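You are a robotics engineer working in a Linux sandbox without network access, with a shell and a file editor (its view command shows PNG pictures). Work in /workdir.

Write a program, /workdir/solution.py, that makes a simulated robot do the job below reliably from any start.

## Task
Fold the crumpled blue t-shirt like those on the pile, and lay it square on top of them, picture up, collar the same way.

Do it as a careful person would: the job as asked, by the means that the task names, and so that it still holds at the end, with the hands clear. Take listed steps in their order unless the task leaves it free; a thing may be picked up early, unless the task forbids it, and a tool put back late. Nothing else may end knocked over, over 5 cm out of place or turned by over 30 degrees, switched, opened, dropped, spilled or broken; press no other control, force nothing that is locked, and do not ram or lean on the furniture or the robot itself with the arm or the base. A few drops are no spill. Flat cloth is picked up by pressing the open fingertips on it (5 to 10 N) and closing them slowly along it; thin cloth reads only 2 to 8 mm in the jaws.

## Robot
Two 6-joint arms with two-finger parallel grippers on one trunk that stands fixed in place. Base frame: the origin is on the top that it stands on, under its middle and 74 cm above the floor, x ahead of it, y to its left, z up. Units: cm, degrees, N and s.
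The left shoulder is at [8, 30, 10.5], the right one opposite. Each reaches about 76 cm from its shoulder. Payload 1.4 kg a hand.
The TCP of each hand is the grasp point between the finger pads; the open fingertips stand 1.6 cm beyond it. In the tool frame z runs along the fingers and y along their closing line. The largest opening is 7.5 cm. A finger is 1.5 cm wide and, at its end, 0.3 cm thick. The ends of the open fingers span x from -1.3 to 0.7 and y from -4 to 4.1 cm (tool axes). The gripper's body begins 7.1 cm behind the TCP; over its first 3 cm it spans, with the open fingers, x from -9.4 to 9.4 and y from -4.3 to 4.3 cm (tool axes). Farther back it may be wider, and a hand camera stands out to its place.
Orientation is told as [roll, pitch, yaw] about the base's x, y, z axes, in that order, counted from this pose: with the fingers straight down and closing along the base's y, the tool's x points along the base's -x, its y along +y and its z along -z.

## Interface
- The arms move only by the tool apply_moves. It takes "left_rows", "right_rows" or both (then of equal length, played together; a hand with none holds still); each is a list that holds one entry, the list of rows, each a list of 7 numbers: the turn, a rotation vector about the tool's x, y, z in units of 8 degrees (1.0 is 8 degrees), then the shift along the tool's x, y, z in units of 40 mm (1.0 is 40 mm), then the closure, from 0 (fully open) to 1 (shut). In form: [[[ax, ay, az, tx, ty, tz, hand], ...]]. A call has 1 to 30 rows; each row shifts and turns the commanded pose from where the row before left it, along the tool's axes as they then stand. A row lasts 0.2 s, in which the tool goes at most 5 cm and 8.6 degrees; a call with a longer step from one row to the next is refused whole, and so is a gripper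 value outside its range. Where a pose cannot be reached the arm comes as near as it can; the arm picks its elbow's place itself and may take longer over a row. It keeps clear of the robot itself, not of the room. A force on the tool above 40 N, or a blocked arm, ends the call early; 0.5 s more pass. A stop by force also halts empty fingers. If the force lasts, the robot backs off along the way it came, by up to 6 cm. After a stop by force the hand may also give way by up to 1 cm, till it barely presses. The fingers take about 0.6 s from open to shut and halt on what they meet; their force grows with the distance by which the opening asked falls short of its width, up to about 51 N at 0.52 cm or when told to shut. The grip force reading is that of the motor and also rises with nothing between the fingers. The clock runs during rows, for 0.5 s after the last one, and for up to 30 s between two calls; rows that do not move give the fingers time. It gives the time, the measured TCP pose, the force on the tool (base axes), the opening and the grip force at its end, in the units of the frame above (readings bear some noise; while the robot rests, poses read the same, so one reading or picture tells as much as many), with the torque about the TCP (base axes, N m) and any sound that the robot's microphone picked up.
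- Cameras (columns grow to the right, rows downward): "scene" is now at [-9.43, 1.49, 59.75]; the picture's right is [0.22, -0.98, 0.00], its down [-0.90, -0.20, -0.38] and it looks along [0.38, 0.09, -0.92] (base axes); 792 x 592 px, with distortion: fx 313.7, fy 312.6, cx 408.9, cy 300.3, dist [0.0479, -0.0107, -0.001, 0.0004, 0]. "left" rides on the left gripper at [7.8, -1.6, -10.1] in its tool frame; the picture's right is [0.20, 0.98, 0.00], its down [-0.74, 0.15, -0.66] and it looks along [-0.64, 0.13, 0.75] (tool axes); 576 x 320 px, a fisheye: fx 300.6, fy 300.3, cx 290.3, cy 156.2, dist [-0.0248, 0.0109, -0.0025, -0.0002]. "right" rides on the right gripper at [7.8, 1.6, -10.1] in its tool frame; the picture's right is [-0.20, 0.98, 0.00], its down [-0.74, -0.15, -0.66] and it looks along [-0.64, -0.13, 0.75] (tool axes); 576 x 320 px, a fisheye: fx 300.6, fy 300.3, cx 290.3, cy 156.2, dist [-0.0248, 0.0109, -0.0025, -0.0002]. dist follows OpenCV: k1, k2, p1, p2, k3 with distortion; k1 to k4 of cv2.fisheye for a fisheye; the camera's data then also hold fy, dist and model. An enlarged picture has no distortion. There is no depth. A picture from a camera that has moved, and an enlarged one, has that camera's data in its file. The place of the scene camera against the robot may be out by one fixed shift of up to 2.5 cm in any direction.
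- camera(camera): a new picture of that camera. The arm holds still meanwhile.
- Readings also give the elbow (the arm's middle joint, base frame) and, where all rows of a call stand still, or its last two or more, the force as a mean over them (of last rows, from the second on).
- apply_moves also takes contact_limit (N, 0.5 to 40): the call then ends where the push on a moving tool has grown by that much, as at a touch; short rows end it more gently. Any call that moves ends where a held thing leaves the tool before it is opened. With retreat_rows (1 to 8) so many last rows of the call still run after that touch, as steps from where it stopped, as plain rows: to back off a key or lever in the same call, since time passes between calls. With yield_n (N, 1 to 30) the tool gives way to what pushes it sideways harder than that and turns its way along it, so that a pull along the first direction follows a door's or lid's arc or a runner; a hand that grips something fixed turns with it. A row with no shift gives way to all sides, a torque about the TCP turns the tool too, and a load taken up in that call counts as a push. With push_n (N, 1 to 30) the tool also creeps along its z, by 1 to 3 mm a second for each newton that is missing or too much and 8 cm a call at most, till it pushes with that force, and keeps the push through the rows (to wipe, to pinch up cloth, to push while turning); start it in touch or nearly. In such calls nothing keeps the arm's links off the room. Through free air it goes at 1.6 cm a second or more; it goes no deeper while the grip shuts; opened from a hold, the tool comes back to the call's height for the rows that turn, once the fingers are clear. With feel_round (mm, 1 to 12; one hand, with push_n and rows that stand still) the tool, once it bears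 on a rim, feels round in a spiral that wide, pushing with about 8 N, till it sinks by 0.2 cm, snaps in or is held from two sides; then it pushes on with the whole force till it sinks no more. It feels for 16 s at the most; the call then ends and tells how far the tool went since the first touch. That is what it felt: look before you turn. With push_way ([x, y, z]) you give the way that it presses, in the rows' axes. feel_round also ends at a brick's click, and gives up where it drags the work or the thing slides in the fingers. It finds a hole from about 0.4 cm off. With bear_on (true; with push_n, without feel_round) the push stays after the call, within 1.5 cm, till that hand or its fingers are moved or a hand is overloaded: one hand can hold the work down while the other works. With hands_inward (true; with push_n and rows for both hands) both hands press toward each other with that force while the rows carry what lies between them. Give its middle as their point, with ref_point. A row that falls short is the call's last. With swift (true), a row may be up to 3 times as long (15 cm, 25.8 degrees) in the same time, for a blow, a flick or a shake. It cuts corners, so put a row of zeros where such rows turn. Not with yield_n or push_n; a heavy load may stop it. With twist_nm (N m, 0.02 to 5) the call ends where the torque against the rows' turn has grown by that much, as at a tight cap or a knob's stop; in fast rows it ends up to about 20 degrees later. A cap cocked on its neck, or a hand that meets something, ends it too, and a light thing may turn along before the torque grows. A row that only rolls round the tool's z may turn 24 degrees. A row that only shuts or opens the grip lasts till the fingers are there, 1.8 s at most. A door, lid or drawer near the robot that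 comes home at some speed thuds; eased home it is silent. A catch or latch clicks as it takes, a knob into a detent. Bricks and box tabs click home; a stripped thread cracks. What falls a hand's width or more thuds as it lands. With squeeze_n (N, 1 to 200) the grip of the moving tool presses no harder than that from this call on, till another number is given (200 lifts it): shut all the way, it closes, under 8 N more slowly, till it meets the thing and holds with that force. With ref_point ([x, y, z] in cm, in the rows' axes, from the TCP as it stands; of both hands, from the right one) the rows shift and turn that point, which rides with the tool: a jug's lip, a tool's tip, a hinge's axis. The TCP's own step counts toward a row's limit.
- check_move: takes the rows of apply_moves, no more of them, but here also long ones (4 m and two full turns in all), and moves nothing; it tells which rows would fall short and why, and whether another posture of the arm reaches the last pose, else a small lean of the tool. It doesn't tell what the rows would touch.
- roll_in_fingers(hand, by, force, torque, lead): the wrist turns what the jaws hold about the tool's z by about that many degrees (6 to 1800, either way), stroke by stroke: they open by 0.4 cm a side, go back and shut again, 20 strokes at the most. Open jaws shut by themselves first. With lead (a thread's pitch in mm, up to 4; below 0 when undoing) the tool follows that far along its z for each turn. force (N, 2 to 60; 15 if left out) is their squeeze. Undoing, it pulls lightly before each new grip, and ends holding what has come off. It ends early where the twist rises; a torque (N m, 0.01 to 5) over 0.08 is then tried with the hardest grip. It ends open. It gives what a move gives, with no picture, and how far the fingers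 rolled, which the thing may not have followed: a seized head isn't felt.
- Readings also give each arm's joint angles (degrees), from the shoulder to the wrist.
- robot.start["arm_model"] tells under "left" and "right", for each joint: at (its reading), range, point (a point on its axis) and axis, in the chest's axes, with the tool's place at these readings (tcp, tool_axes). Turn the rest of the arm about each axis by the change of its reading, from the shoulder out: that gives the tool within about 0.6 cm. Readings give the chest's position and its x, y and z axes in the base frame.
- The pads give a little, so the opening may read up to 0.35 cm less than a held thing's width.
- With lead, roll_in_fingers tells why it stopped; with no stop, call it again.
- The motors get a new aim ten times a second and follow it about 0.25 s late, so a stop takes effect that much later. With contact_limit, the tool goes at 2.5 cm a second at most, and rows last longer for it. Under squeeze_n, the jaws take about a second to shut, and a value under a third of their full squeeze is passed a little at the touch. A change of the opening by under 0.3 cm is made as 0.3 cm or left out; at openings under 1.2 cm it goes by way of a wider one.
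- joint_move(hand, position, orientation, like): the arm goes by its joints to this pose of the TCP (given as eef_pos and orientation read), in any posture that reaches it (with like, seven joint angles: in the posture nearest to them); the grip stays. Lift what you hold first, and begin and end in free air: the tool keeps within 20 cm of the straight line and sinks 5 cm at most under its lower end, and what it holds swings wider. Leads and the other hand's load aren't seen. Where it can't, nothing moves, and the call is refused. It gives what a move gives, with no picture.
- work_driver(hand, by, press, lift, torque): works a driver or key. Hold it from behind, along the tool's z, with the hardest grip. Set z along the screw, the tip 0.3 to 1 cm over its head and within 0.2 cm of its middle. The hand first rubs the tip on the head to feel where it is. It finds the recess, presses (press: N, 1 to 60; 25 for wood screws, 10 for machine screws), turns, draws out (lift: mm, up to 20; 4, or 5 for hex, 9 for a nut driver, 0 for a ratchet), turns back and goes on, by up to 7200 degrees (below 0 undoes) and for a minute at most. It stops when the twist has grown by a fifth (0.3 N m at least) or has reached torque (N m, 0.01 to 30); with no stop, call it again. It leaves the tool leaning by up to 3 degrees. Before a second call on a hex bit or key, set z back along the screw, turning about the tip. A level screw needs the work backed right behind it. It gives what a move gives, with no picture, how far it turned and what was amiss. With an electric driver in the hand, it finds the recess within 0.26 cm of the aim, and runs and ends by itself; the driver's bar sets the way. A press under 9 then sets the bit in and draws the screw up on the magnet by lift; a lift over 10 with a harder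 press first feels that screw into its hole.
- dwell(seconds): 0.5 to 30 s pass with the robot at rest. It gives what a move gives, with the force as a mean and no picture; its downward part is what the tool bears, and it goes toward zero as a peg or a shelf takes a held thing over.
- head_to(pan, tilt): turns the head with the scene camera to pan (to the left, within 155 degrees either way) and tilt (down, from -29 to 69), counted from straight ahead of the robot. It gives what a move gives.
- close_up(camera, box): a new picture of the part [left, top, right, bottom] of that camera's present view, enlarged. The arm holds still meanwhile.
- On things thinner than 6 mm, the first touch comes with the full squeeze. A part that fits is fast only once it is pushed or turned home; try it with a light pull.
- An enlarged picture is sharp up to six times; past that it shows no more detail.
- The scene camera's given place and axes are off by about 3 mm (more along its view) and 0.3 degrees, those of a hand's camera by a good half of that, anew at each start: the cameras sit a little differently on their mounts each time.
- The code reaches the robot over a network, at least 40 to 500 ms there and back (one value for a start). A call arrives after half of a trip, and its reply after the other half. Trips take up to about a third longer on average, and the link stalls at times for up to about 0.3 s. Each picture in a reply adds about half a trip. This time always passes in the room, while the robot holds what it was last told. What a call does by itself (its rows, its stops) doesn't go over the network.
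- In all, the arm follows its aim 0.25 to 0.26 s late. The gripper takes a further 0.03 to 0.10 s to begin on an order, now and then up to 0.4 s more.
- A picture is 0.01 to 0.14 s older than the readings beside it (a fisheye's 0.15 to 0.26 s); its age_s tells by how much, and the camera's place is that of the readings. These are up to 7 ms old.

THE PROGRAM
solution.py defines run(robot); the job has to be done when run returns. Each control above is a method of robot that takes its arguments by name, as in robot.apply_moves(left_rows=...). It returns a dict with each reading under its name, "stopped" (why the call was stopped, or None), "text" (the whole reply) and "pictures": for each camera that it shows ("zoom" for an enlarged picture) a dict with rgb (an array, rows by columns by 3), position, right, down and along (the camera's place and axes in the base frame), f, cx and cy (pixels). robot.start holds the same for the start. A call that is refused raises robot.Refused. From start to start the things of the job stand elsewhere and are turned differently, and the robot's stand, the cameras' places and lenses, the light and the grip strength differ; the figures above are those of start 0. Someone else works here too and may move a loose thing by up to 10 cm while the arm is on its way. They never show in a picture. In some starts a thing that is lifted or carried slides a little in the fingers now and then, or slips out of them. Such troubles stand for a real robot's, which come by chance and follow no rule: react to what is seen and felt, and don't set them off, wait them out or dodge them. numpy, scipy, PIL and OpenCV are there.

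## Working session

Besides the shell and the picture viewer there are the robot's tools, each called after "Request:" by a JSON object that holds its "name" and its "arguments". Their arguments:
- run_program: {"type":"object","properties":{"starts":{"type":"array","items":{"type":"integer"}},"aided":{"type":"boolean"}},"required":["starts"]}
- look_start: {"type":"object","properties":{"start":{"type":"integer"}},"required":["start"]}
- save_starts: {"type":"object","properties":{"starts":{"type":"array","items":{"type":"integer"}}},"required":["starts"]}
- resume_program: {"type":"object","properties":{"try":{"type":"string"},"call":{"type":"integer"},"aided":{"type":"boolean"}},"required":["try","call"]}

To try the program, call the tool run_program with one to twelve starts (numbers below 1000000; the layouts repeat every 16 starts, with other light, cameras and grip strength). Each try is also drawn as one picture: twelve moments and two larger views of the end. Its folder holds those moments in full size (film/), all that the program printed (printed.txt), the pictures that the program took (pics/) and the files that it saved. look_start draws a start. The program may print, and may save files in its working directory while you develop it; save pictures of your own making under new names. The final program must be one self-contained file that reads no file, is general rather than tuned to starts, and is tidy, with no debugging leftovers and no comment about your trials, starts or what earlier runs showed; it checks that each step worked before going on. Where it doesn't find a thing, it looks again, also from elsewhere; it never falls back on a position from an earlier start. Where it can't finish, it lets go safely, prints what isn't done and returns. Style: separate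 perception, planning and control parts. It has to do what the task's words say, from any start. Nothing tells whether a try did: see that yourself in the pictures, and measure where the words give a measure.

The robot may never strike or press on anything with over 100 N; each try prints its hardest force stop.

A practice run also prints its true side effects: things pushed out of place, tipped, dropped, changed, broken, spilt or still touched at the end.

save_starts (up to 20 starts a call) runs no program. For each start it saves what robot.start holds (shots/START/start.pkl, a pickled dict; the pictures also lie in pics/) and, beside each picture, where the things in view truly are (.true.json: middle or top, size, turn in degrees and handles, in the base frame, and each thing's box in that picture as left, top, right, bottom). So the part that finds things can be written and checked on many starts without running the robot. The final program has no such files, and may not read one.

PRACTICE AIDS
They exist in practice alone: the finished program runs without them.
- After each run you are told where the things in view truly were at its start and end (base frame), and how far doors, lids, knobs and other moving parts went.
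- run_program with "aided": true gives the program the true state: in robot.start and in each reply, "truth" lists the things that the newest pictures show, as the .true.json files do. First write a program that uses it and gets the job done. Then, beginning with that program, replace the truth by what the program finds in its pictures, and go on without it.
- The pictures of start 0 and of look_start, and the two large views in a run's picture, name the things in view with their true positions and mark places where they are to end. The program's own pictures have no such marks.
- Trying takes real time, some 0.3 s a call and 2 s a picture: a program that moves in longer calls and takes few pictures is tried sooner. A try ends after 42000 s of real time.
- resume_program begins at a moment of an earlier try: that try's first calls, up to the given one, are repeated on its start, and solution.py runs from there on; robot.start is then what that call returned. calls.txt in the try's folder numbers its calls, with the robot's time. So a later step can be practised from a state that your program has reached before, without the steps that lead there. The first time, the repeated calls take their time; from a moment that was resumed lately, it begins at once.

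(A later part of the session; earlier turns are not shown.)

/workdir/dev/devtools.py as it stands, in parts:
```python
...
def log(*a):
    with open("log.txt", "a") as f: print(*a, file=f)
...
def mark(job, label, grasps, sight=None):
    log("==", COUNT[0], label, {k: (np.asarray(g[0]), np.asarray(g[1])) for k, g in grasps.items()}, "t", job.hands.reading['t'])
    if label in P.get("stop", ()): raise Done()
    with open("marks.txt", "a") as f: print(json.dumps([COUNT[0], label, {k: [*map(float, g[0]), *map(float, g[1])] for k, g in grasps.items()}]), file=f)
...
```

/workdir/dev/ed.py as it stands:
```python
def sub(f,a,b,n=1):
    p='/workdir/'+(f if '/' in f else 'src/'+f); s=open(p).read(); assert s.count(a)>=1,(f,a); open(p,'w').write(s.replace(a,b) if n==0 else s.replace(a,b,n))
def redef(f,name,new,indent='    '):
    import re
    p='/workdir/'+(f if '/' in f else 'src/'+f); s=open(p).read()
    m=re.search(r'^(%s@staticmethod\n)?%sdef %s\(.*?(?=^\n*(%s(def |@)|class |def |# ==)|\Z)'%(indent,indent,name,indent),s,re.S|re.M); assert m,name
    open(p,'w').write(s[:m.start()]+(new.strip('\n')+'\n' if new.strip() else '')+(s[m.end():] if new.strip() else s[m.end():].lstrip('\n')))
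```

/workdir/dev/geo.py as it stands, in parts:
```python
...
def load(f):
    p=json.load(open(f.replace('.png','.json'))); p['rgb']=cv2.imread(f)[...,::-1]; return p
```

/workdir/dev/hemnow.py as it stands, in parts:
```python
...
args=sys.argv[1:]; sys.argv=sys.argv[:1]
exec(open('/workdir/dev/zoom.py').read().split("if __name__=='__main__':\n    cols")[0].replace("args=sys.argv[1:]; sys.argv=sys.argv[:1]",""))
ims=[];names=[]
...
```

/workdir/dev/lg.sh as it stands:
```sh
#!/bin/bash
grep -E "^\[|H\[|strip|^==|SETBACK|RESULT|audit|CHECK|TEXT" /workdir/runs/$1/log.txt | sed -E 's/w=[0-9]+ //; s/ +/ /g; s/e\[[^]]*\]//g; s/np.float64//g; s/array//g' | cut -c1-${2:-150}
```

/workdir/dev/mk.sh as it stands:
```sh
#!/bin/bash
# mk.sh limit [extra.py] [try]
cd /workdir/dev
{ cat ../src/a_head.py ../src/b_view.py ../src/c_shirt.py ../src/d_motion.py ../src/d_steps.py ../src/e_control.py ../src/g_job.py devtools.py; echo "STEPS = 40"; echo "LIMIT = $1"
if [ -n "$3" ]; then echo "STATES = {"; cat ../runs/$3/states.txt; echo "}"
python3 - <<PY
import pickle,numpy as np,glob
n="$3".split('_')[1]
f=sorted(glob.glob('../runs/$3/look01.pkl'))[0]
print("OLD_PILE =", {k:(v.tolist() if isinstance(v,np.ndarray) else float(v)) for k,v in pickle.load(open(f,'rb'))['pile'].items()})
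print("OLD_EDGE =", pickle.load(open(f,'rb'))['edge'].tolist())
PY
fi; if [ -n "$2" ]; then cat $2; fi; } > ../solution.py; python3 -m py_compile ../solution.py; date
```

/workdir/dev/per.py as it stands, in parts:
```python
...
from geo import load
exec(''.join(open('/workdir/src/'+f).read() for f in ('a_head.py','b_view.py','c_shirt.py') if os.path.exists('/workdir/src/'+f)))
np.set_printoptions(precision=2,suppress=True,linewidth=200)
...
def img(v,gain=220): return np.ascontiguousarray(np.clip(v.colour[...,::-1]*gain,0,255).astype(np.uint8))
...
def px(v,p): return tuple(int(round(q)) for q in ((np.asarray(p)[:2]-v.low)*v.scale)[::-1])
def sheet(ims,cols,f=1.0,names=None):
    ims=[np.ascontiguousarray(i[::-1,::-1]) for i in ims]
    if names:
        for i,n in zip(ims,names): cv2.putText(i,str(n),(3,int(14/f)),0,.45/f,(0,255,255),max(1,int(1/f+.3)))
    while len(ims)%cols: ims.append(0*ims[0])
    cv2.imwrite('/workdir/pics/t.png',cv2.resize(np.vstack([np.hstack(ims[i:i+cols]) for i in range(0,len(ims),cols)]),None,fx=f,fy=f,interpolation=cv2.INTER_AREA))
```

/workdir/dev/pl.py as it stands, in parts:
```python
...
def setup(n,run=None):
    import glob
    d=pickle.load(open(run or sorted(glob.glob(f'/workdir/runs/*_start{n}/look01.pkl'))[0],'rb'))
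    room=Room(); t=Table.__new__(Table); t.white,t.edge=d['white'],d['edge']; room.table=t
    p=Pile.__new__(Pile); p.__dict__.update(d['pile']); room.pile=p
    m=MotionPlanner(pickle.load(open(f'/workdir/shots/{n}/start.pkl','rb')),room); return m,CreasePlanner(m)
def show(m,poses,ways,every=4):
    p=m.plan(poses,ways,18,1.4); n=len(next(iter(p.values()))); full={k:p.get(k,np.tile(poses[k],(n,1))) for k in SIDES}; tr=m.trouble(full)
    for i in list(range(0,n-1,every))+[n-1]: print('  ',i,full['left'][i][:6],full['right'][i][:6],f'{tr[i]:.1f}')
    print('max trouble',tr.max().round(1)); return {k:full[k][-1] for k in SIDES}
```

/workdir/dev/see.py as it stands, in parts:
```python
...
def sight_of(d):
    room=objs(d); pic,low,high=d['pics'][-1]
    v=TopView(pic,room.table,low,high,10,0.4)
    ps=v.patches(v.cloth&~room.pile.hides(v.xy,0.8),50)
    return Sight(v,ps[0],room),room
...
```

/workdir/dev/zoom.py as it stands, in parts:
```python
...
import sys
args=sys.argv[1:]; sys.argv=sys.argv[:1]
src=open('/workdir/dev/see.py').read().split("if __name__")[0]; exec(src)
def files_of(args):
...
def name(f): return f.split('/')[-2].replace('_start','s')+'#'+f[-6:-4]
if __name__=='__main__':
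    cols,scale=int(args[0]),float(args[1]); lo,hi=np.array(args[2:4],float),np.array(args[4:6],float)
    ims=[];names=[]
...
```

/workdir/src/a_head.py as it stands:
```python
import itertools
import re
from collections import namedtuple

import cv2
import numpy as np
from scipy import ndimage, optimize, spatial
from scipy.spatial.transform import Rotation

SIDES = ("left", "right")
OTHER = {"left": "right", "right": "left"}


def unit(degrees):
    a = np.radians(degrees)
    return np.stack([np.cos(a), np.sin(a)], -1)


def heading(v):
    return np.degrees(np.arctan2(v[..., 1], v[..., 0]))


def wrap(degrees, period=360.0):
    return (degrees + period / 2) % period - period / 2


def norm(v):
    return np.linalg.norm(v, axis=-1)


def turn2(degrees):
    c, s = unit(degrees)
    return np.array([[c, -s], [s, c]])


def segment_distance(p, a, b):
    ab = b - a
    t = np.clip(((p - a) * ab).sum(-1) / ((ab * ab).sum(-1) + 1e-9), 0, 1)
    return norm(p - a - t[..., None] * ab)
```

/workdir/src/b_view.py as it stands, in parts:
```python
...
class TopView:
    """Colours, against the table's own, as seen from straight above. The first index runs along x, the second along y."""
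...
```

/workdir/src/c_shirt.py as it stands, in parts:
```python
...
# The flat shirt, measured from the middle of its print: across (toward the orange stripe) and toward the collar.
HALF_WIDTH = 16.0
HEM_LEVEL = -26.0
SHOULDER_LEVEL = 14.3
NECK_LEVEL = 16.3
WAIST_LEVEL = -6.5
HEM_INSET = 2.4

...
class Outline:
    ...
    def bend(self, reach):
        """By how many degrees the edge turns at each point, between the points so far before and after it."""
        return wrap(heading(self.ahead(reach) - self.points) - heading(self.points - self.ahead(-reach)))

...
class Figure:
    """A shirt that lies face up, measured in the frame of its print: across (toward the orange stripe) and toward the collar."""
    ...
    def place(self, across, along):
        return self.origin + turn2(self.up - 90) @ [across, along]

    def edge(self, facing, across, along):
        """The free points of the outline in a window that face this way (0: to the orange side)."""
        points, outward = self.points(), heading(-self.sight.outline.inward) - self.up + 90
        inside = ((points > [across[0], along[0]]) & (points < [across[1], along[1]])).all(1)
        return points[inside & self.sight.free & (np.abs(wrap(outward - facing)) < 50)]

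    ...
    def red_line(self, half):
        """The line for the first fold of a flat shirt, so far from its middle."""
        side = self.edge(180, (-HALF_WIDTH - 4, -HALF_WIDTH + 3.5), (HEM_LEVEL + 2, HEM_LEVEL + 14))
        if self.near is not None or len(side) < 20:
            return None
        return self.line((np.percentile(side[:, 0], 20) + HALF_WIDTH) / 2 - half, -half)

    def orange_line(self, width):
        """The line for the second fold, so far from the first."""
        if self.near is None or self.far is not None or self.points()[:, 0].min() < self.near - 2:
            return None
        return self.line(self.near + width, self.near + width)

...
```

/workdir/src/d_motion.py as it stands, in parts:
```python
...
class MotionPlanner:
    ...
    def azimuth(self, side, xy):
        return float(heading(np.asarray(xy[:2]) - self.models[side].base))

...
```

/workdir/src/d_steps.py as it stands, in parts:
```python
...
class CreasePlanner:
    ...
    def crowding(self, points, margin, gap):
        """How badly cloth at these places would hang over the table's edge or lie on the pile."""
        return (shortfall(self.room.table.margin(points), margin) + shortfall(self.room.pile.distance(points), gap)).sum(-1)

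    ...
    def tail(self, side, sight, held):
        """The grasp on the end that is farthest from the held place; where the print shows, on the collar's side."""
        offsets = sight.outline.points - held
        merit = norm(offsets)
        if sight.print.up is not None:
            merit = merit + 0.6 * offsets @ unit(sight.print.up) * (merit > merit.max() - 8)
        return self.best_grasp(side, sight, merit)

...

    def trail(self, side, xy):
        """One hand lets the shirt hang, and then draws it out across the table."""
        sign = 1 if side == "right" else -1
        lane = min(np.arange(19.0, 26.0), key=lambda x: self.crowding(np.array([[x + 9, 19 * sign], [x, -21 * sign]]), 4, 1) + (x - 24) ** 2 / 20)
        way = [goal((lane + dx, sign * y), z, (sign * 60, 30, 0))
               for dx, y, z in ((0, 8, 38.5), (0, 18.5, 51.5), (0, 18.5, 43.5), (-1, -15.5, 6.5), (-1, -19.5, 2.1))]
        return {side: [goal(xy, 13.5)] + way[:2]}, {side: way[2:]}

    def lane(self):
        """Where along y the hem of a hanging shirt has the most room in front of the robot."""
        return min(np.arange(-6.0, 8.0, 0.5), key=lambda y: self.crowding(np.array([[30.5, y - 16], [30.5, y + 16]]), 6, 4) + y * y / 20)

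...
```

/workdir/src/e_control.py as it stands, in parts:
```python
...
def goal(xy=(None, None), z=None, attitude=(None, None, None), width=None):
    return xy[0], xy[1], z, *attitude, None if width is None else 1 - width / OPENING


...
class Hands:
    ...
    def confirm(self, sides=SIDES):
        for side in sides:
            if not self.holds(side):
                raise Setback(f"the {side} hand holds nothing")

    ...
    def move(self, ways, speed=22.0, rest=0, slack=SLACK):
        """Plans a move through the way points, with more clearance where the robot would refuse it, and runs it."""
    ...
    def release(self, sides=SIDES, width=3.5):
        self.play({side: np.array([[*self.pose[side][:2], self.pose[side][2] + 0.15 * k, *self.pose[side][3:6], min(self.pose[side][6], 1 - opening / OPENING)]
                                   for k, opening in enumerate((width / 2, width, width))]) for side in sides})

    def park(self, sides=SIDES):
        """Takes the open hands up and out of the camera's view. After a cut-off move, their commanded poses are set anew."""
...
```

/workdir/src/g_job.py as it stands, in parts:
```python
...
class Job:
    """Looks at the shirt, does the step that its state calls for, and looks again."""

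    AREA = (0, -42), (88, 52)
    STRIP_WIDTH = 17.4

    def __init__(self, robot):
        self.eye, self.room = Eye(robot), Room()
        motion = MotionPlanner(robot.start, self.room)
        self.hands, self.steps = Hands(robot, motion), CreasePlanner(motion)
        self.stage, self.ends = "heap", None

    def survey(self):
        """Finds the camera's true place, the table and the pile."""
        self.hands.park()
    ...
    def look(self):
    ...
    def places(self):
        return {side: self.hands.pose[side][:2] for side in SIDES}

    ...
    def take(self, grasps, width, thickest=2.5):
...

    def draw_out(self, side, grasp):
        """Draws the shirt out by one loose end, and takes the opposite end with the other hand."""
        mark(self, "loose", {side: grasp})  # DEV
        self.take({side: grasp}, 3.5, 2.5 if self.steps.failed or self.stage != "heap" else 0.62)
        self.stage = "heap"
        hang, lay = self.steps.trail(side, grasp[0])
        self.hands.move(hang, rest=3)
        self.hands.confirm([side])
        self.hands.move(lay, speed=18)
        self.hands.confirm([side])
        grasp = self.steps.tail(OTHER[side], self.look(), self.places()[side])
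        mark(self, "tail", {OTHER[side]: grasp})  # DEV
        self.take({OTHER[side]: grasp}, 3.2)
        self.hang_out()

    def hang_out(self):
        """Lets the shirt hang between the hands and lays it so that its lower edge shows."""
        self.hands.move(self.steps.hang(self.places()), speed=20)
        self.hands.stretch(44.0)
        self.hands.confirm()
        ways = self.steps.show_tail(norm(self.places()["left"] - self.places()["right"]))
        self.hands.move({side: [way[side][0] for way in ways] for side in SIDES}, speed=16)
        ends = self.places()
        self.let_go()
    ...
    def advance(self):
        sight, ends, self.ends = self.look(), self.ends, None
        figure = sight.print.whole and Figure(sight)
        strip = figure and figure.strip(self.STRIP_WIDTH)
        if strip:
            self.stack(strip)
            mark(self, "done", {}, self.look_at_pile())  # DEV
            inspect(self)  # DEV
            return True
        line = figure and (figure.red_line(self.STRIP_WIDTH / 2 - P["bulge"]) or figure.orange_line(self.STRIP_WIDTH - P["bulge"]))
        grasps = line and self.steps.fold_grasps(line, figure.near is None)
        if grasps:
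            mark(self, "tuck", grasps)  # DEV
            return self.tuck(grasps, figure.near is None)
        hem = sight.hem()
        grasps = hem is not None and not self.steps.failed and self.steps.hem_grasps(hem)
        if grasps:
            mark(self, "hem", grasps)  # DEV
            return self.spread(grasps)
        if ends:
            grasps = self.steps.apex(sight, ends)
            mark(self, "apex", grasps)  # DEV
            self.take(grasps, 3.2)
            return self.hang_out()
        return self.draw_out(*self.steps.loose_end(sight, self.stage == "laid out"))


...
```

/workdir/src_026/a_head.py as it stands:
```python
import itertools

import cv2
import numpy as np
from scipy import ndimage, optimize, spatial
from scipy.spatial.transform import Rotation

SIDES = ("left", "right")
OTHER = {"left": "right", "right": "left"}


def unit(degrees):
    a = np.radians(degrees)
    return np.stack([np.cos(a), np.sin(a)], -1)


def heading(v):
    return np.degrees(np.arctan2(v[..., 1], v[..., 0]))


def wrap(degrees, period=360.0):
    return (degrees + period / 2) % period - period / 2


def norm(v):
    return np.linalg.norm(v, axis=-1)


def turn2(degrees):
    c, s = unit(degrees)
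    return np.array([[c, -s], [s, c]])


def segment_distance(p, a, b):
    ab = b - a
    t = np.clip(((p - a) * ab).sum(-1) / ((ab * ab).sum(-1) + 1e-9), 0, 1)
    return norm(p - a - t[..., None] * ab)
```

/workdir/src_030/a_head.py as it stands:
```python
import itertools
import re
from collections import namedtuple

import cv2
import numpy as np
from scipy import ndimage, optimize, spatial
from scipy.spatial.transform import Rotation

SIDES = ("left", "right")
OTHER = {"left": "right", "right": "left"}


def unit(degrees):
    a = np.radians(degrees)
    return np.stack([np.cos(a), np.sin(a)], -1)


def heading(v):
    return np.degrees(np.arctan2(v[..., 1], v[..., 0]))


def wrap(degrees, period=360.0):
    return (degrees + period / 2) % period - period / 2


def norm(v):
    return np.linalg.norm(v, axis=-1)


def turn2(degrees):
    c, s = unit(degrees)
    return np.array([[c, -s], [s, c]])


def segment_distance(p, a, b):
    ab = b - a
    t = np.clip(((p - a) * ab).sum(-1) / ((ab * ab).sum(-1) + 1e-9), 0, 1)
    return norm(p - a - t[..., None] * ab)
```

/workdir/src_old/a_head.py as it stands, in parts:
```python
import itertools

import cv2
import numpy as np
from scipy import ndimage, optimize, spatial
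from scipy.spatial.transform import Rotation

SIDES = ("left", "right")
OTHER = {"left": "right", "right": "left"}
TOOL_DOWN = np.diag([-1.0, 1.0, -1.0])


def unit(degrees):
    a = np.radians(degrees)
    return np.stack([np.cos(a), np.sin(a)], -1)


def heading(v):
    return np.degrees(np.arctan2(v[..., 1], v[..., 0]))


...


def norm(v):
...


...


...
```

View /workdir/pics/t.png

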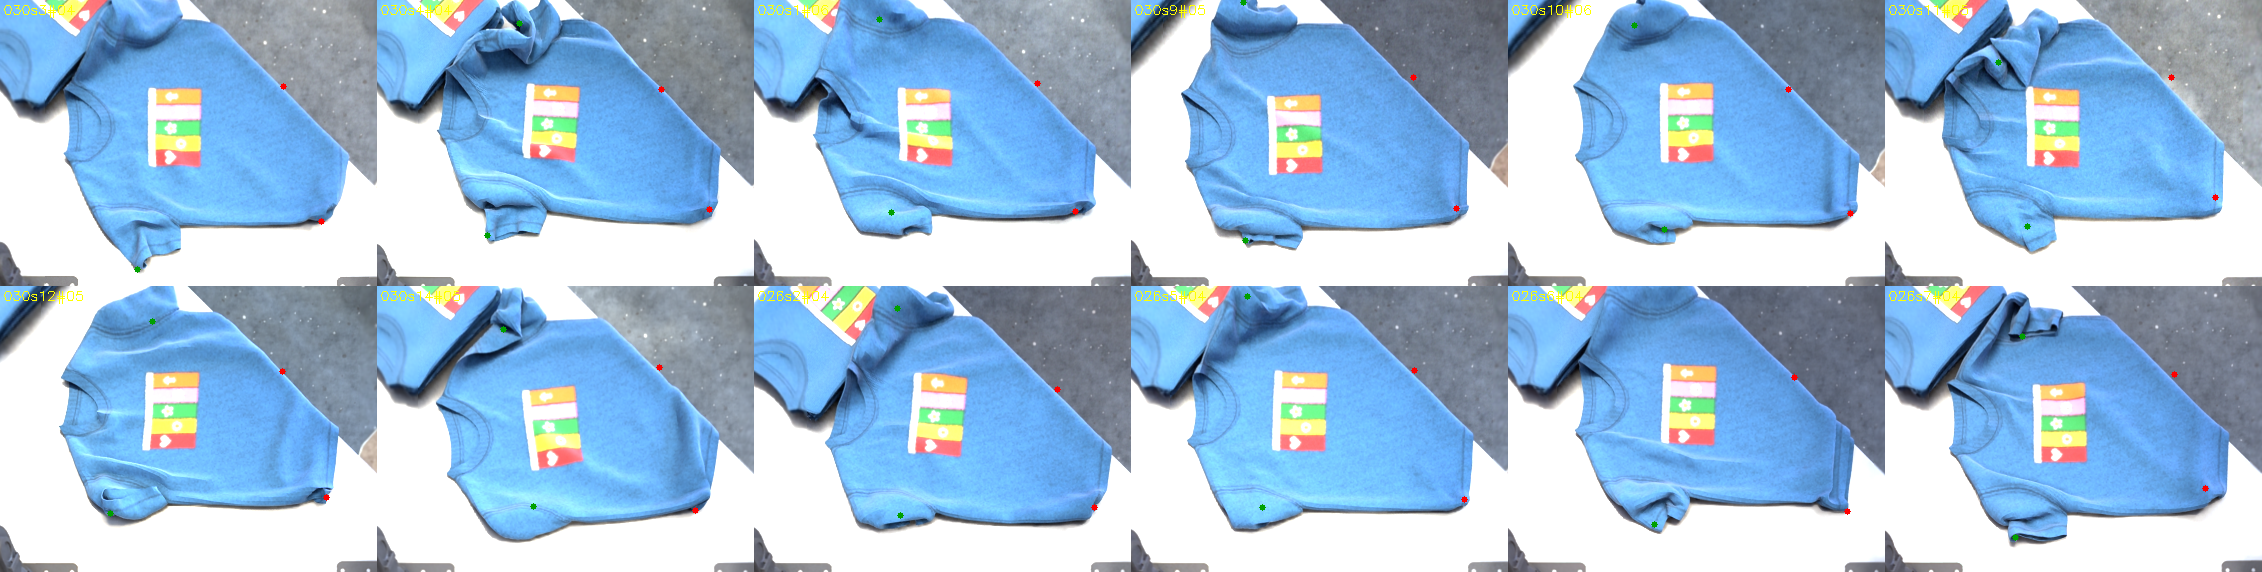

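```bash
cd /workdir && cat > /tmp/e.py <<'E'
exec(open('/workdir/dev/ed.py').read())
sub('c_shirt.py','''HALF_WIDTH = 16.0
HEM_LEVEL = -26.0
SHOULDER_LEVEL = 14.3
NECK_LEVEL = 16.3
''','''HALF_WIDTH = 16.0
SIDE_EDGE = 15.0
HEM_LEVEL = -26.0
NECK_HALF = 4.6
NECK_LEVEL = 16.3
''')
redef('c_shirt.py','line','''
    def neck(self, sign):
        """The sharp corner at one side of the collar (sign 1: the orange side), or where the print says it should be."""
        points, expected = self.points(), np.array([sign * NECK_HALF, NECK_LEVEL])
        away = norm(points - expected)
        merit = np.where(self.sight.free & (away < 5), self.sight.outline.bend(1.25) - 4 * away, 0)
        return points[merit.argmax()] if merit.max() > 35 else expected

    def line(self, sign, half):
        """The ends of the fold line at the hem and at the shoulder, so far from the cloth's middle; None if it lies badly."""
        side = self.edge(90 - 90 * sign, sorted([sign * 10.5, sign * 20]), (HEM_LEVEL + 2, -2))
        if len(side) < 20:
            return None
        side = side[side[:, 1] < side[:, 1].min() + 10]
        across = sign * (np.percentile(sign * side[:, 0], 75) - SIDE_EDGE + half)
        hem = self.edge(-90, (across - 5, across + 3), (HEM_LEVEL - 3, HEM_LEVEL + 3))
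        if len(hem) < 8:
            return None
        shoulder = self.neck(sign) + [sign * (half - NECK_HALF), -1.9 - 0.35 * (half - NECK_HALF)]
        return self.place(across, np.median(hem[:, 1]) + HEM_INSET), self.place(*shoulder)
''')
redef('c_shirt.py','red_line','''
    def fold_line(self):
        """The line along which the next side is to be folded under: first the red one, then the orange one."""
        if self.near is None:
            return self.line(-1, P["near"])
        return self.line(1, P["far"]) if self.far is None and self.points()[:, 0].min() > self.near - 2 else None
''')
redef('c_shirt.py','orange_line','')
sub('g_job.py','''figure and (figure.red_line(self.STRIP_WIDTH / 2 - P["bulge"]) or figure.orange_line(self.STRIP_WIDTH - P["bulge"]))''','figure and figure.fold_line()')
sub('d_steps.py','if sight.print.up is not None:\n            merit = merit + 0.6','if len(sight.print.stripes) > 2:\n            merit = merit + 0.6')
E
python3 /tmp/e.py; sed -n '/class Figure/,$p' src/c_shirt.py | sed -n 20,70p; cat dev/per.py
cat > dev/lines.py <<'E'
import sys
args=sys.argv[1:]; sys.argv=sys.argv[:1]
exec(open('/workdir/dev/zoom.py').read().split("if __name__=='__main__':\n    cols")[0].replace("args=sys.argv[1:]; sys.argv=sys.argv[:1]",""))
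P=dict(near=6.8,far=8.0)
ims=[];names=[];lo,hi=np.array([8.,-26]),np.array([52.,32]); scale=float(args[1])
for f in files_of(args[2:]):
    d=pickle.load(open(f,'rb')); s,room=sight_of(d)
    v=TopView(d['pics'][0][0],room.table,lo,hi,scale,0.4); im=img(v,330)
    z=TopView(d['pics'][-1][0],room.table,lo,hi,scale,0.4); l,h=d['pics'][-1][1:]
    m=((v.xy>l)&(v.xy<h)).all(-1); im[m]=img(z,330)[m]
    if s.print.whole:
        g=Figure(s); ln=g.fold_line(); print(name(f),g.near and round(g.near,1),g.far and round(g.far,1),g.neck(-1),g.neck(1), ln and [(p-g.origin)@turn2(g.up-90) for p in ln])
        for k in (-1,1): cv2.circle(im,px(v,g.place(*g.neck(k))),3,(0,0,255),-1)
        if ln: cv2.line(im,px(v,ln[0]),px(v,ln[1]),(0,255,0),1)
    ims.append(im); names.append(name(f))
sheet(ims,int(args[0]),1.0,names)
E
python3 dev/lines.py 6 5.5 '030_start[3,4]:4' '030_start1:6' '030_start9:5' '030_start10:6' '030_start11:5' '030_start12:5' '030_start14:5' '026_start[2,5,6,7]:4' '03[1-4]_start4:2'
```

```text
    def edge(self, facing, across, along):
        """The free points of the outline in a window that face this way (0: to the orange side)."""
        points, outward = self.points(), heading(-self.sight.outline.inward) - self.up + 90
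        inside = ((points > [across[0], along[0]]) & (points < [across[1], along[1]])).all(1)
        return points[inside & self.sight.free & (np.abs(wrap(outward - facing)) < 50)]

    def neck(self, sign):
        """The sharp corner at one side of the collar (sign 1: the orange side), or where the print says it should be."""
        points, expected = self.points(), np.array([sign * NECK_HALF, NECK_LEVEL])
        away = norm(points - expected)
        merit = np.where(self.sight.free & (away < 5), self.sight.outline.bend(1.25) - 4 * away, 0)
        return points[merit.argmax()] if merit.max() > 35 else expected

    def line(self, sign, half):
        """The ends of the fold line at the hem and at the shoulder, so far from the cloth's middle; None if it lies badly."""
        side = self.edge(90 - 90 * sign, sorted([sign * 10.5, sign * 20]), (HEM_LEVEL + 2, -2))
        if len(side) < 20:
            return None
        side = side[side[:, 1] < side[:, 1].min() + 10]
        across = sign * (np.percentile(sign * side[:, 0], 75) - SIDE_EDGE + half)
        hem = self.edge(-90, (across - 5, across + 3), (HEM_LEVEL - 3, HEM_LEVEL + 3))
        if len(hem) < 8:
            return None
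        shoulder = self.neck(sign) + [sign * (half - NECK_HALF), -1.9 - 0.35 * (half - NECK_HALF)]
        return self.place(across, np.median(hem[:, 1]) + HEM_INSET), self.place(*shoulder)

    def fold_line(self):
        """The line along which the next side is to be folded under: first the red one, then the orange one."""
        if self.near is None:
            return self.line(-1, P["near"])
        return self.line(1, P["far"]) if self.far is None and self.points()[:, 0].min() > self.near - 2 else None

    def strip(self, width):
        """The waist, heading and width of a shirt whose sides are both neatly folded under; else None."""
        if self.far is None:
            return None
        points, middle = self.points(), (self.near + self.far) / 2
        hem, neck = np.median(points[(points[:, 1] < -15) & (np.abs(points[:, 0] - middle) < 6), 1]), points[:, 1].max()
        sticking_out = max(points[:, 0].max() - self.far, self.near - points[:, 0].min(), hem - points[:, 1].min())
        log("   strip", np.array([self.near, self.far, hem, neck, sticking_out]))  # DEV
        if abs(self.far - self.near - width) > 2.5 or abs(middle) > 2 or sticking_out > 2 or abs(neck - hem - NECK_LEVEL + HEM_LEVEL) > 3:
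            return None
        return Strip(self.place(middle, WAIST_LEVEL), self.up, self.far - self.near)
import sys,glob,os,json,time,pickle,re; sys.path.insert(0,'/workdir/dev')
from geo import load
exec(''.join(open('/workdir/src/'+f).read() for f in ('a_head.py','b_view.py','c_shirt.py') if os.path.exists('/workdir/src/'+f)))
np.set_printoptions(precision=2,suppress=True,linewidth=200)
def ld(f):
    p=load(f); return {k:(np.array(v) if isinstance(v,list) else v) for k,v in p.items()}
def img(v,gain=220): return np.ascontiguousarray(np.clip(v.colour[...,::-1]*gain,0,255).astype(np.uint8))
def edge(im,m,col): im[m&~morph(m,cv2.MORPH_ERODE,1)]=col
def px(v,p): return tuple(int(round(q)) for q in ((np.asarray(p)[:2]-v.low)*v.scale)[::-1])
def sheet(ims,cols,f=1.0,names=None):
    ims=[np.ascontiguousarray(i[::-1,::-1]) for i in ims]
    if names:
        for i,n in zip(ims,names): cv2.putText(i,str(n),(3,int(14/f)),0,.45/f,(0,255,255),max(1,int(1/f+.3)))
    while len(ims)%cols: ims.append(0*ims[0])
    cv2.imwrite('/workdir/pics/t.png',cv2.resize(np.vstack([np.hstack(ims[i:i+cols]) for i in range(0,len(ims),cols)]),None,fx=f,fy=f,interpolation=cv2.INTER_AREA))
030s3#04 None None [-4.13 16.81] [ 4.6 16.3] [array([ -6.75, -23.62]), array([-6.33, 14.14])]
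030s4#04 None None [-2.21 17.18] [ 4.6 16.3] [array([ -6.45, -23.61]), array([-4.41, 14.51])]
030s1#06 None None [-4.6 16.3] [ 3.71 16.24] [array([ -5.68, -23.51]), array([-6.8 , 13.63])]
030s9#05 None None [-4.14 16.71] [ 6.27 17.32] [array([ -6.06, -23.94]), array([-6.34, 14.04])]
030s10#06 None None [-5.39 16.91] [ 5.36 17.4 ] [array([ -6.99, -23.87]), array([-7.59, 14.24])]
030s11#05 None None [-4.6 16.3] [ 4.6 16.3] [array([ -5.62, -23.67]), array([-6.8 , 13.63])]
030s12#05 None None [-3.66 16.79] [ 4.1  16.96] [array([ -5.4 , -23.26]), array([-5.86, 14.12])]
030s14#05 None None [-4.99 16.87] [ 6.06 16.99] [array([ -7.44, -21.81]), array([-7.19, 14.2 ])]
026s2#04 None None [-6.03 16.64] [ 4.6 16.3] [array([ -7.02, -24.55]), array([-8.23, 13.97])]
026s5#04 None None [-4.88 17.03] [ 4.6 16.3] [array([ -6.97, -24.1 ]), array([-7.08, 14.36])]
026s6#04 None None [-4.13 17.25] [ 4.6 16.3] [array([ -7.69, -22.58]), array([-6.33, 14.58])]
026s7#04 None None [-3.97 16.83] [ 6.17 17.14] [array([ -5.78, -23.22]), array([-6.17, 14.16])]
032s4#02 -9.3 None [-3.79 17.27] [ 6.15 16.56] None
033s4#02 -9.0 None [-3.29 17.03] [ 6.56 16.71] None
034s4#02 -8.5 None [-3.04 17.18] [ 6.54 16.67] [array([  8.1 , -24.07]), array([ 9.94, 13.58])]
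```

View /workdir/pics/t.png

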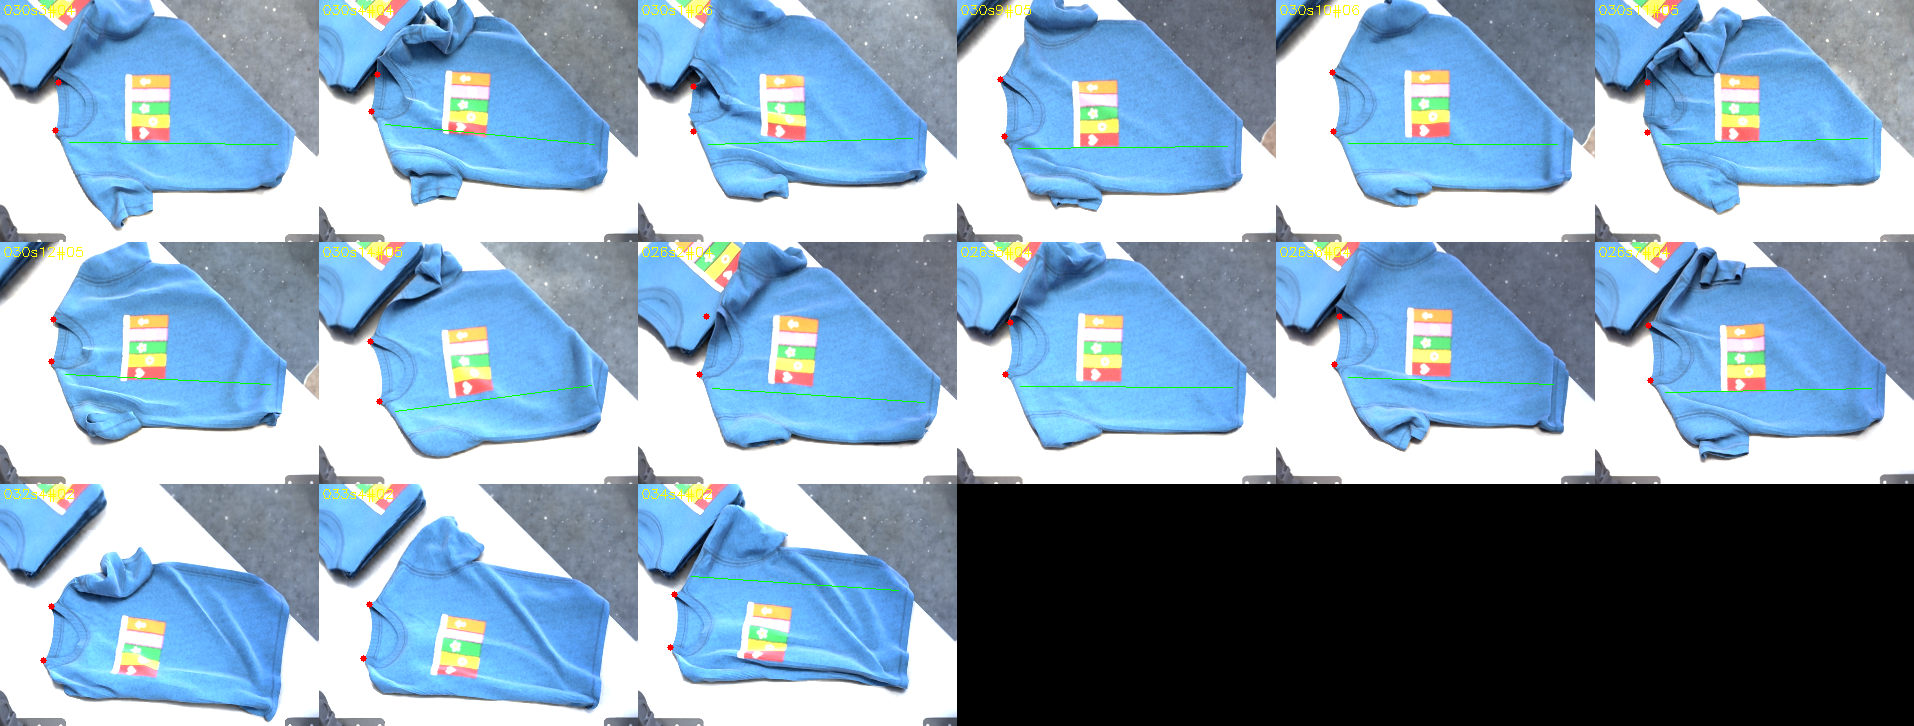

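```bash
cd /workdir && cat > /tmp/n.py <<'E'
import sys
args=sys.argv[1:]; sys.argv=sys.argv[:1]
exec(open('/workdir/dev/zoom.py').read().split("if __name__=='__main__':\n    cols")[0].replace("args=sys.argv[1:]; sys.argv=sys.argv[:1]",""))
for f in files_of(args):
    d=pickle.load(open(f,'rb')); s,room=sight_of(d); g=Figure(s); p=g.points(); b=s.outline.bend(1.25)
    i=np.nonzero((b>15)&(b==ndimage.maximum_filter1d(b,9,mode='wrap'))&(p[:,1]>12)&(abs(p[:,0])<13))[0]
    print(name(f),[(round(p[k,0],1),round(p[k,1],1),int(b[k]),int(s.free[k])) for k in i].__repr__().replace('np.float64',''))
E
python3 /tmp/n.py '030_start[3,4]:4' '030_start1:6' '030_start9:5' '030_start10:6' '030_start11:5' '030_start12:5' '030_start14:5' '026_start[2,5,6,7]:4' '03[2-4]_start4:2' '034_start4:3'
```

```text
030s3#04 [((5.4), (16.9), 52, 0), ((-4.1), (16.8), 50, 1)]
030s4#04 [((4.5), (16.7), 38, 0), ((-2.2), (17.2), 47, 1), ((-11.2), (13.0), 22, 1)]
030s1#06 [((6.2), (15.9), 77, 0), ((3.7), (16.2), 39, 1), ((-1.4), (17.1), 41, 1)]
030s9#05 [((11.9), (13.8), 18, 1), ((6.3), (17.3), 66, 1), ((-4.1), (16.7), 53, 1), ((-10.7), (13.7), 18, 1)]
030s10#06 [((5.4), (17.4), 67, 1), ((-5.6), (16.9), 65, 1)]
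030s11#05 [((5.0), (16.7), 41, 0), ((-1.7), (16.9), 30, 1)]
030s12#05 [((4.1), (17.0), 72, 1), ((-3.7), (16.8), 57, 1)]
030s14#05 [((6.1), (17.0), 61, 1), ((-5.0), (16.9), 75, 1)]
026s2#04 [((0.2), (15.4), 32, 0), ((-6.0), (16.6), 71, 1)]
026s5#04 [((4.7), (16.6), 49, 0), ((-4.9), (17.0), 74, 1)]
026s6#04 [((5.6), (16.9), 53, 0), ((-4.1), (17.3), 61, 1)]
026s7#04 [((9.9), (14.5), 16, 0), ((6.2), (17.1), 73, 1), ((-3.7), (16.9), 63, 1)]
032s4#02 [((11.2), (13.1), 19, 1), ((6.1), (16.6), 72, 1), ((-3.8), (17.3), 71, 1), ((-7.3), (15.0), 33, 1), ((-9.5), (12.6), 51, 1)]
033s4#02 [((6.6), (16.7), 70, 1), ((-3.3), (17.0), 58, 1), ((-6.7), (15.6), 22, 1), ((-9.1), (13.1), 33, 1)]
034s4#02 [((6.5), (16.7), 72, 1), ((-3.0), (17.2), 63, 1), ((-8.0), (14.8), 31, 1), ((-9.1), (12.9), 32, 1)]
034s4#03 [((8.2), (14.5), 57, 0), ((6.2), (16.4), 96, 0), ((-3.2), (16.8), 60, 1), ((-10.5), (13.2), 40, 1)]
```

```bash
cd /workdir && cat > /tmp/mv.py <<'E'
import glob,re,numpy as np,pickle
for r in sorted(glob.glob('/workdir/runs/0[23][056]_start*'),key=lambda r:[int(x) for x in re.findall(r'\d+',r)]):
    L=open(r+'/log.txt').read().split('\n'); prev=None; out=[]; held=False
    for a,b in zip(L,L[1:]):
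        if a.startswith('[') and 'H[' in b:
            v=np.array(re.findall(r'-?\d+\.\d+',b.split('open')[0]),float).reshape(-1,3)
            ws=[float(x) for x in re.findall(r' w(\d+\.\d+)',a)]
            if prev is not None and not held and min(ws)>2.6 and np.linalg.norm((v-prev)[:,:2],axis=1).min()>1: out.append((a[:40],np.round((v-prev).mean(0),1).tolist()))
            prev=v; held=min(ws)<2.6
    ps=[pickle.load(open(f,'rb'))['pile']['centre'] for f in sorted(glob.glob(r+'/look*.pkl'))]
    print(r.split('/')[-1],out,np.round(np.ptp(ps,axis=0),1) if ps else '')
E
python3 /tmp/mv.py
```

```text
020_start8 [] 
025_start0 [] 
025_start1 [] 
025_start2 [] 
025_start3 [] 
025_start4 [] 
025_start5 [] 
025_start6 [] 
025_start8 [] 
025_start9 [] 
025_start10 [] 
025_start12 [] 
025_start13 [] 
026_start0 [] [0. 0.]
026_start1 [] [0.1 0.1]
026_start2 [] [0. 0.]
026_start3 [] [0. 0.]
026_start4 [] [0. 0.]
026_start5 [] [0.1 0.1]
026_start6 [] [0.1 0.2]
026_start7 [] [0.1 0.2]
026_start8 [] [0.1 0.1]
026_start9 [] [0. 0.]
026_start10 [] [0.1 0.1]
026_start12 [('[park>move] t=149.4 w=1520 | l [25.  29.', [1.9, -16.4, -18.6])] [0.1 0. ]
030_start0 [] [0. 0.]
030_start1 [] [0.1 0.1]
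030_start2 [] [0. 0.]
030_start3 [] [0. 0.]
030_start4 [] [0.1 0.2]
030_start5 [] [0.1 0.1]
030_start8 [] [0.1 0.1]
030_start9 [] [0.2 0.1]
030_start10 [] [0.1 0.1]
030_start11 [] [0. 0.]
030_start12 [] [0.2 0.1]
030_start14 [] [0. 0.]
```

```bash
cd /workdir && cat > /tmp/e.py <<'E'
exec(open('/workdir/dev/ed.py').read())
sub('c_shirt.py','NECK_HALF = 4.6\nNECK_LEVEL = 16.3','NECK_HALF = 4.9\nNECK_LEVEL = 16.9')
sub('c_shirt.py','''        away = norm(points - expected)
        merit = np.where(self.sight.free & (away < 5), self.sight.outline.bend(1.25) - 4 * away, 0)
        return points[merit.argmax()] if merit.max() > 35 else expected''','''        away = np.abs(points - expected)
        merit = np.where(self.sight.free & (away[:, 0] < 4.5), self.sight.outline.bend(1.25) - away @ [3, 12], 0)
        return points[merit.argmax()] if merit.max() > 12 else expected''')
sub('c_shirt.py','-1.9 - 0.35 *','-2.2 - 0.35 *')
sub('c_shirt.py','> self.near - 2 else None','> self.near - 3.5 else None')
redef('d_steps.py','trail','''
    def trail(self, side, xy):
        """One hand lets the shirt hang, and then draws it out across the table."""
        sign = 1 if side == "right" else -1
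        marks = np.array([[9, 19 * sign], [0, -21 * sign]])
        lane = min((np.array(shift, float) for shift in itertools.product(range(19, 26), range(0, 5))),
                   key=lambda shift: self.crowding(shift + marks, 4, 1) + ((shift - [24, 0]) ** 2) @ [0.05, 0.1])
        way = [goal(lane + [dx, sign * y], z, (sign * 60, 30, 0))
               for dx, y, z in ((0, 8, 38.5), (0, 18.5, 51.5), (0, 18.5, 43.5), (-1, -15.5, 6.5), (-1, -19.5, 2.1))]
        return {side: [goal(xy, 13.5)] + way[:2]}, {side: way[2:]}
''')
redef('g_job.py','draw_out','''
    def draw_out(self, side, grasp):
        """Draws the shirt out by a loose end and takes the opposite end with the other hand; again, if it stays short."""
        mark(self, "loose", {side: grasp})  # DEV
        self.take({side: grasp}, 3.5, 2.5 if self.steps.failed or self.stage != "heap" else 0.62)
        self.stage, self.regrasps = "heap", 0
        for attempt in range(3):
            hang, lay = self.steps.trail(side, self.places()[side])
            self.hands.move(hang, rest=3)
            self.hands.confirm([side])
            self.hands.move(lay, speed=18)
            self.hands.confirm([side])
            sight, held = self.look(), self.places()[side]
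            grasp = self.steps.tail(OTHER[side], sight, held)
            mark(self, "tail", {OTHER[side]: grasp})  # DEV
            log("   trail", norm(sight.outline.points - held).max(), norm(grasp[0] - held))  # DEV
            self.take({OTHER[side]: grasp}, 3.2)
            if attempt == 2 or norm(sight.outline.points - held).max() > self.FULL_TRAIL:
                break
            self.let_go([side])
            side = OTHER[side]
        self.hang_out()
''')
redef('g_job.py','let_go','''
    def let_go(self, sides=SIDES):
        self.hands.release(sides)
        self.hands.park(sides)
''')
sub('g_job.py','    STRIP_WIDTH = 17.4\n','    STRIP_WIDTH = 17.4\n    FULL_TRAIL = 39.0\n')
sub('g_job.py','self.stage, self.ends = "heap", None','self.stage, self.ends, self.regrasps = "heap", None, 0')
sub('g_job.py','''        if ends:
            grasps''','''        if ends and self.regrasps < 2:
            self.regrasps += 1
            grasps''')
s=open('/workdir/dev/devtools.py').read()
import re
s=re.sub(r'^P = dict\(.*$','P = dict(near=6.8, far=8.0, slack=(14, 11, 24), topen=4.0, tstretch=0.8, tuck1=[(29, 33), (24, 21.5), (7.5, 4.5), (4, 2.0), (0.5, 1.2)], tuck2=[(14, 15.5), (6.5, 4.6), (3, 2.0), (-1.0, 1.2)], inset=2.2, rlean=42, llean=-10, open=7.0, lift=22, carry=[(12, 22)], lay=[(11.5, 20), (8.5, 16.5), (-6, 4.2), (-8.8, 3.2)], vlift=14, vcarry=16, vlay=11, release=3.0, stretch=0.8, snap=0)',s,flags=re.M)
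open('/workdir/dev/devtools.py','w').write(s)
E
python3 /tmp/e.py; cat > /tmp/t.py <<'E'
exec(open('/workdir/dev/pl.py').read())
for n in (0,4,8):
    m,c=setup(n)
    for side in SIDES:
        h,l=c.trail(side,np.array([20.,0])); print(n,side,np.round(l[side][-1][:3],1))
        poses={k:np.r_[m.models[k].base*[1,.97]+[19.5,0],20.5,0,20,0,0.5] for k in SIDES}
        poses[side]=np.r_[20,0,0,m.azimuth(side,[20,0]),0,0,1]
        p=show(m,poses,h,100); p=show(m,p,l,100)
E
python3 /tmp/t.py; cat dev/mock.py | head -40
cat > /tmp/tl.py <<'E'
import sys
args=sys.argv[1:]; sys.argv=sys.argv[:1]
exec(open('/workdir/dev/zoom.py').read().split("if __name__=='__main__':\n    cols")[0].replace("args=sys.argv[1:]; sys.argv=sys.argv[:1]",""))
for f in files_of(args):
    d=pickle.load(open(f,'rb')); s,room=sight_of(d); st=eval('{'+open(os.path.dirname(f)+'/states.txt').read()+'}'); k=max((t for t in st if float(t)<=d['t']),key=float)
    print(name(f),round(norm(s.outline.points-np.array(st[k]['right'][:2])).max(),1),len(s.print.stripes),end=' | ')
E
python3 /tmp/tl.py '026*:2' '030*:2'
```

```text
0 left [18.  22.5  2.1]
   0 [ 20.   0.   1. -65.   0.  -0.] [ 25.5 -29.1  20.5   0.   20.    0. ] 0.0
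   18 [ 19.  -15.5  51.5 -63.5  86.5  -9.2] [ 25.5 -29.1  20.5   0.   20.    0. ] 0.0
max trouble 0.0
   0 [ 19.  -15.5  50.5 -63.3  84.9  -8.5] [ 25.5 -29.1  20.5   0.   20.    0. ] 0.0
   20 [ 18.   22.5   2.1 -80.7  18.4  -0.4] [ 25.5 -29.1  20.5   0.   20.    0. ] 0.0
max trouble 0.0
0 right [ 21.  -19.5   2.1]
   0 [25.5 29.1 20.5  0.  20.   0. ] [20.   0.   1.  65.   0.1  0. ] 0.0
   18 [25.5 29.1 20.5  0.  20.   0. ] [22.  18.5 51.5 65.5 90.1  5.8] 0.0
max trouble 0.0
   0 [25.5 29.1 20.5  0.  20.   0. ] [22.  18.5 50.4 65.  87.9  5.4] 0.0
   19 [25.5 29.1 20.5  0.  20.   0. ] [ 21.  -19.5   2.1  72.5  26.9   0.4] 0.0
max trouble 0.0
4 left [18.  21.5  2.1]
   0 [ 20.    0.    1.1 -65.    0.   -0. ] [ 25.5 -29.1  20.5   0.   20.    0. ] 0.0
   17 [ 19.  -16.5  51.5 -64.4  87.4  -8.7] [ 25.5 -29.1  20.5   0.   20.    0. ] 0.0
max trouble 0.0
   0 [ 19.  -16.5  50.5 -64.2  86.   -8. ] [ 25.5 -29.1  20.5   0.   20.    0. ] 0.0
   20 [ 18.   21.5   2.1 -81.7  24.5  -0.5] [ 25.5 -29.1  20.5   0.   20.    0. ] 0.0
max trouble 0.1
4 right [ 22.  -19.5   2.1]
   0 [25.5 29.1 20.5  0.  20.   0. ] [20.   0.   1.1 65.   0.  -0. ] 0.0
   18 [25.5 29.1 20.5  0.  20.   0. ] [23.  18.5 51.5 62.6 90.5  6.7] 0.0
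max trouble 0.0
   0 [25.5 29.1 20.5  0.  20.   0. ] [23.  18.5 50.4 62.6 88.5  6.3] 0.0
   19 [25.5 29.1 20.5  0.  20.   0. ] [ 22.  -19.5   2.1  68.3  27.8   0.1] 0.0
max trouble 0.0
8 left [18.  21.5  2.1]
   0 [ 20.   0.   1. -65.   0.  -0.] [ 25.5 -29.1  20.5   0.   20.    0. ] 0.0
   19 [ 19.  -16.5  51.5 -63.4  87.4  -9.4] [ 25.5 -29.1  20.5   0.   20.    0. ] 0.0
max trouble 0.0
   0 [ 19.  -16.5  50.5 -63.5  86.   -8.7] [ 25.5 -29.1  20.5   0.   20.    0. ] 0.0
   20 [ 18.   21.5   2.1 -81.6  23.6  -0.9] [ 25.5 -29.1  20.5   0.   20.    0. ] 0.0
max trouble 0.1
8 right [ 22.  -19.5   2.1]
   0 [25.5 29.1 20.5  0.  20.   0. ] [20.   0.   1.1 65.   0.  -0. ] 0.0
   18 [25.5 29.1 20.5  0.  20.   0. ] [23.  18.5 51.5 62.6 90.5  6.8] 0.0
max trouble 0.0
   0 [25.5 29.1 20.5  0.  20.   0. ] [23.  18.5 50.5 62.7 89.3  6.4] 0.0
   20 [25.5 29.1 20.5  0.  20.   0. ] [ 22.  -19.5   2.1  68.5  27.1   0.1] 0.0
max trouble 0.0
import pickle,sys,os,runpy,copy,glob,json,numpy as np
sys.path.insert(0,'/workdir/dev'); from geo import load
from scipy.spatial.transform import Rotation as Rot
R0=np.diag([-1.,1,-1])
class Refused(Exception): pass
class Mock:
    Refused=Refused
    def __init__(s,n,files):
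        s.start=pickle.load(open(f'/workdir/shots/{n}/start.pkl','rb')); s.start['t']=0
        s.r=dict(s.start); s.files=files; s.k=0; s.wide=load(f'/workdir/runs/025_start{n}/pics/004_scene.png')
        s.p={k:np.array(s.r[k+'_eef_pos']) for k in('left','right')}; s.R={k:Rot.from_euler('xyz',s.r[k+'_orientation'],degrees=True).as_matrix()@R0 for k in s.p}
    def apply_moves(s,**kw):
        s.r=dict(s.r); s.r['text']=''
        for k in s.p:
            if k+'_rows' in kw:
                rows=kw[k+'_rows'][0]; assert 1<=len(rows)<=30; f=3 if kw.get('swift') else 1
                for r in rows:
                    assert np.linalg.norm(r[:3])*8<8.6*f and np.linalg.norm(r[3:6])*4<5*f and 0<=r[6]<=1,(k,r)
                    s.p[k]=s.p[k]+s.R[k]@np.array(r[3:6])*4; s.R[k]=s.R[k]@Rot.from_rotvec(np.array(r[:3])*8,degrees=True).as_matrix()
                s.r[k+'_eef_pos']=list(s.p[k]); s.r[k+'_orientation']=list(Rot.from_matrix(s.R[k]@R0).as_euler('xyz',degrees=True)); s.r[k+'_gripper_width']=round(max(.3,7.5*(1-r[6])),2)
        s.r['t']=round(s.r['t']+.2*len(rows)+.8,1); return s.r
    def joint_move(s,hand,position,orientation):
        R=Rot.from_euler('xyz',orientation,degrees=True).as_matrix()@R0
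        assert np.abs(s.p[hand]-position).max()<.05 and np.abs(R-s.R[hand]).max()<.01,(s.p[hand],position,R,s.R[hand]); return s.r
    def head_to(s,**k): return s.r
    def check_move(s,**k): return dict(s.r,text="every row is in reach")
    def dwell(s,**k): return s.r
    def camera(s,camera): return dict(s.r,pictures={camera:s.wide})
    def close_up(s,camera,box):
        f=s.files[min(s.k//2,len(s.files)-1)]; s.k+=1
        return dict(s.r,pictures={'zoom':load(f)})
if __name__=='__main__':
    files=[f'/workdir/runs/025_start{sys.argv[1]}/pics/005_zoom.png']+[os.path.abspath(f) for f in sys.argv[2:]]
    os.makedirs('/tmp/mock',exist_ok=True); os.chdir('/tmp/mock'); os.system('rm -f *')
    g=runpy.run_path('/workdir/solution.py')
    try: g['run'](Mock(int(sys.argv[1]),files))
    finally: os.system("grep -v '   H' log.txt | sed 's/ e\\[[^]]*\\]//g; s/ F[-0-9.]*//g' | cut -c1-170")
026s0#02 43.7 0 | 026s1#02 42.4 5 | 026s2#02 44.6 5 | 026s3#02 43.2 5 | 026s4#02 43.3 0 | 026s5#02 44.6 5 | 026s6#02 42.8 5 | 026s7#02 44.2 4 | 026s8#02 43.9 0 | 026s9#02 44.5 0 | 026s10#02 43.2 5 | 026s12#02 34.6 5 | 030s0#02 43.4 3 | 030s1#02 41.6 5 | 030s2#02 42.6 5 | 030s3#02 41.2 5 | 030s4#02 42.1 5 | 030s5#02 43.8 2 | 030s8#02 43.7 0 | 030s9#02 43.2 0 | 030s10#02 42.9 5 | 030s11#02 43.3 2 | 030s12#02 49.8 5 | 030s14#02 44.5 0 | 
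```

```bash
cd /workdir && bash dev/mk.sh 330 && ls runs/030_start4/pics/*zoom.png | tr '\n' ' '; ls runs/034_start4/pics/*zoom.png | tr '\n' ' '
```

```text
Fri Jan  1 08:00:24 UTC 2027
runs/030_start4/pics/008_zoom.png runs/030_start4/pics/009_zoom.png runs/030_start4/pics/010_zoom.png runs/030_start4/pics/011_zoom.png runs/030_start4/pics/023_zoom.png runs/030_start4/pics/024_zoom.png runs/030_start4/pics/042_zoom.png runs/030_start4/pics/043_zoom.png runs/030_start4/pics/060_zoom.png runs/030_start4/pics/061_zoom.png runs/030_start4/pics/076_zoom.png runs/030_start4/pics/077_zoom.png runs/030_start4/pics/097_zoom.png runs/030_start4/pics/098_zoom.png runs/030_start4/pics/099_zoom.png runs/034_start4/pics/068_zoom.png runs/034_start4/pics/069_zoom.png runs/034_start4/pics/070_zoom.png runs/034_start4/pics/071_zoom.png runs/034_start4/pics/089_zoom.png runs/034_start4/pics/090_zoom.png runs/034_start4/pics/106_zoom.png runs/034_start4/pics/107_zoom.png runs/034_start4/pics/135_zoom.png runs/034_start4/pics/136_zoom.png runs/034_start4/pics/137_zoom.png 
```

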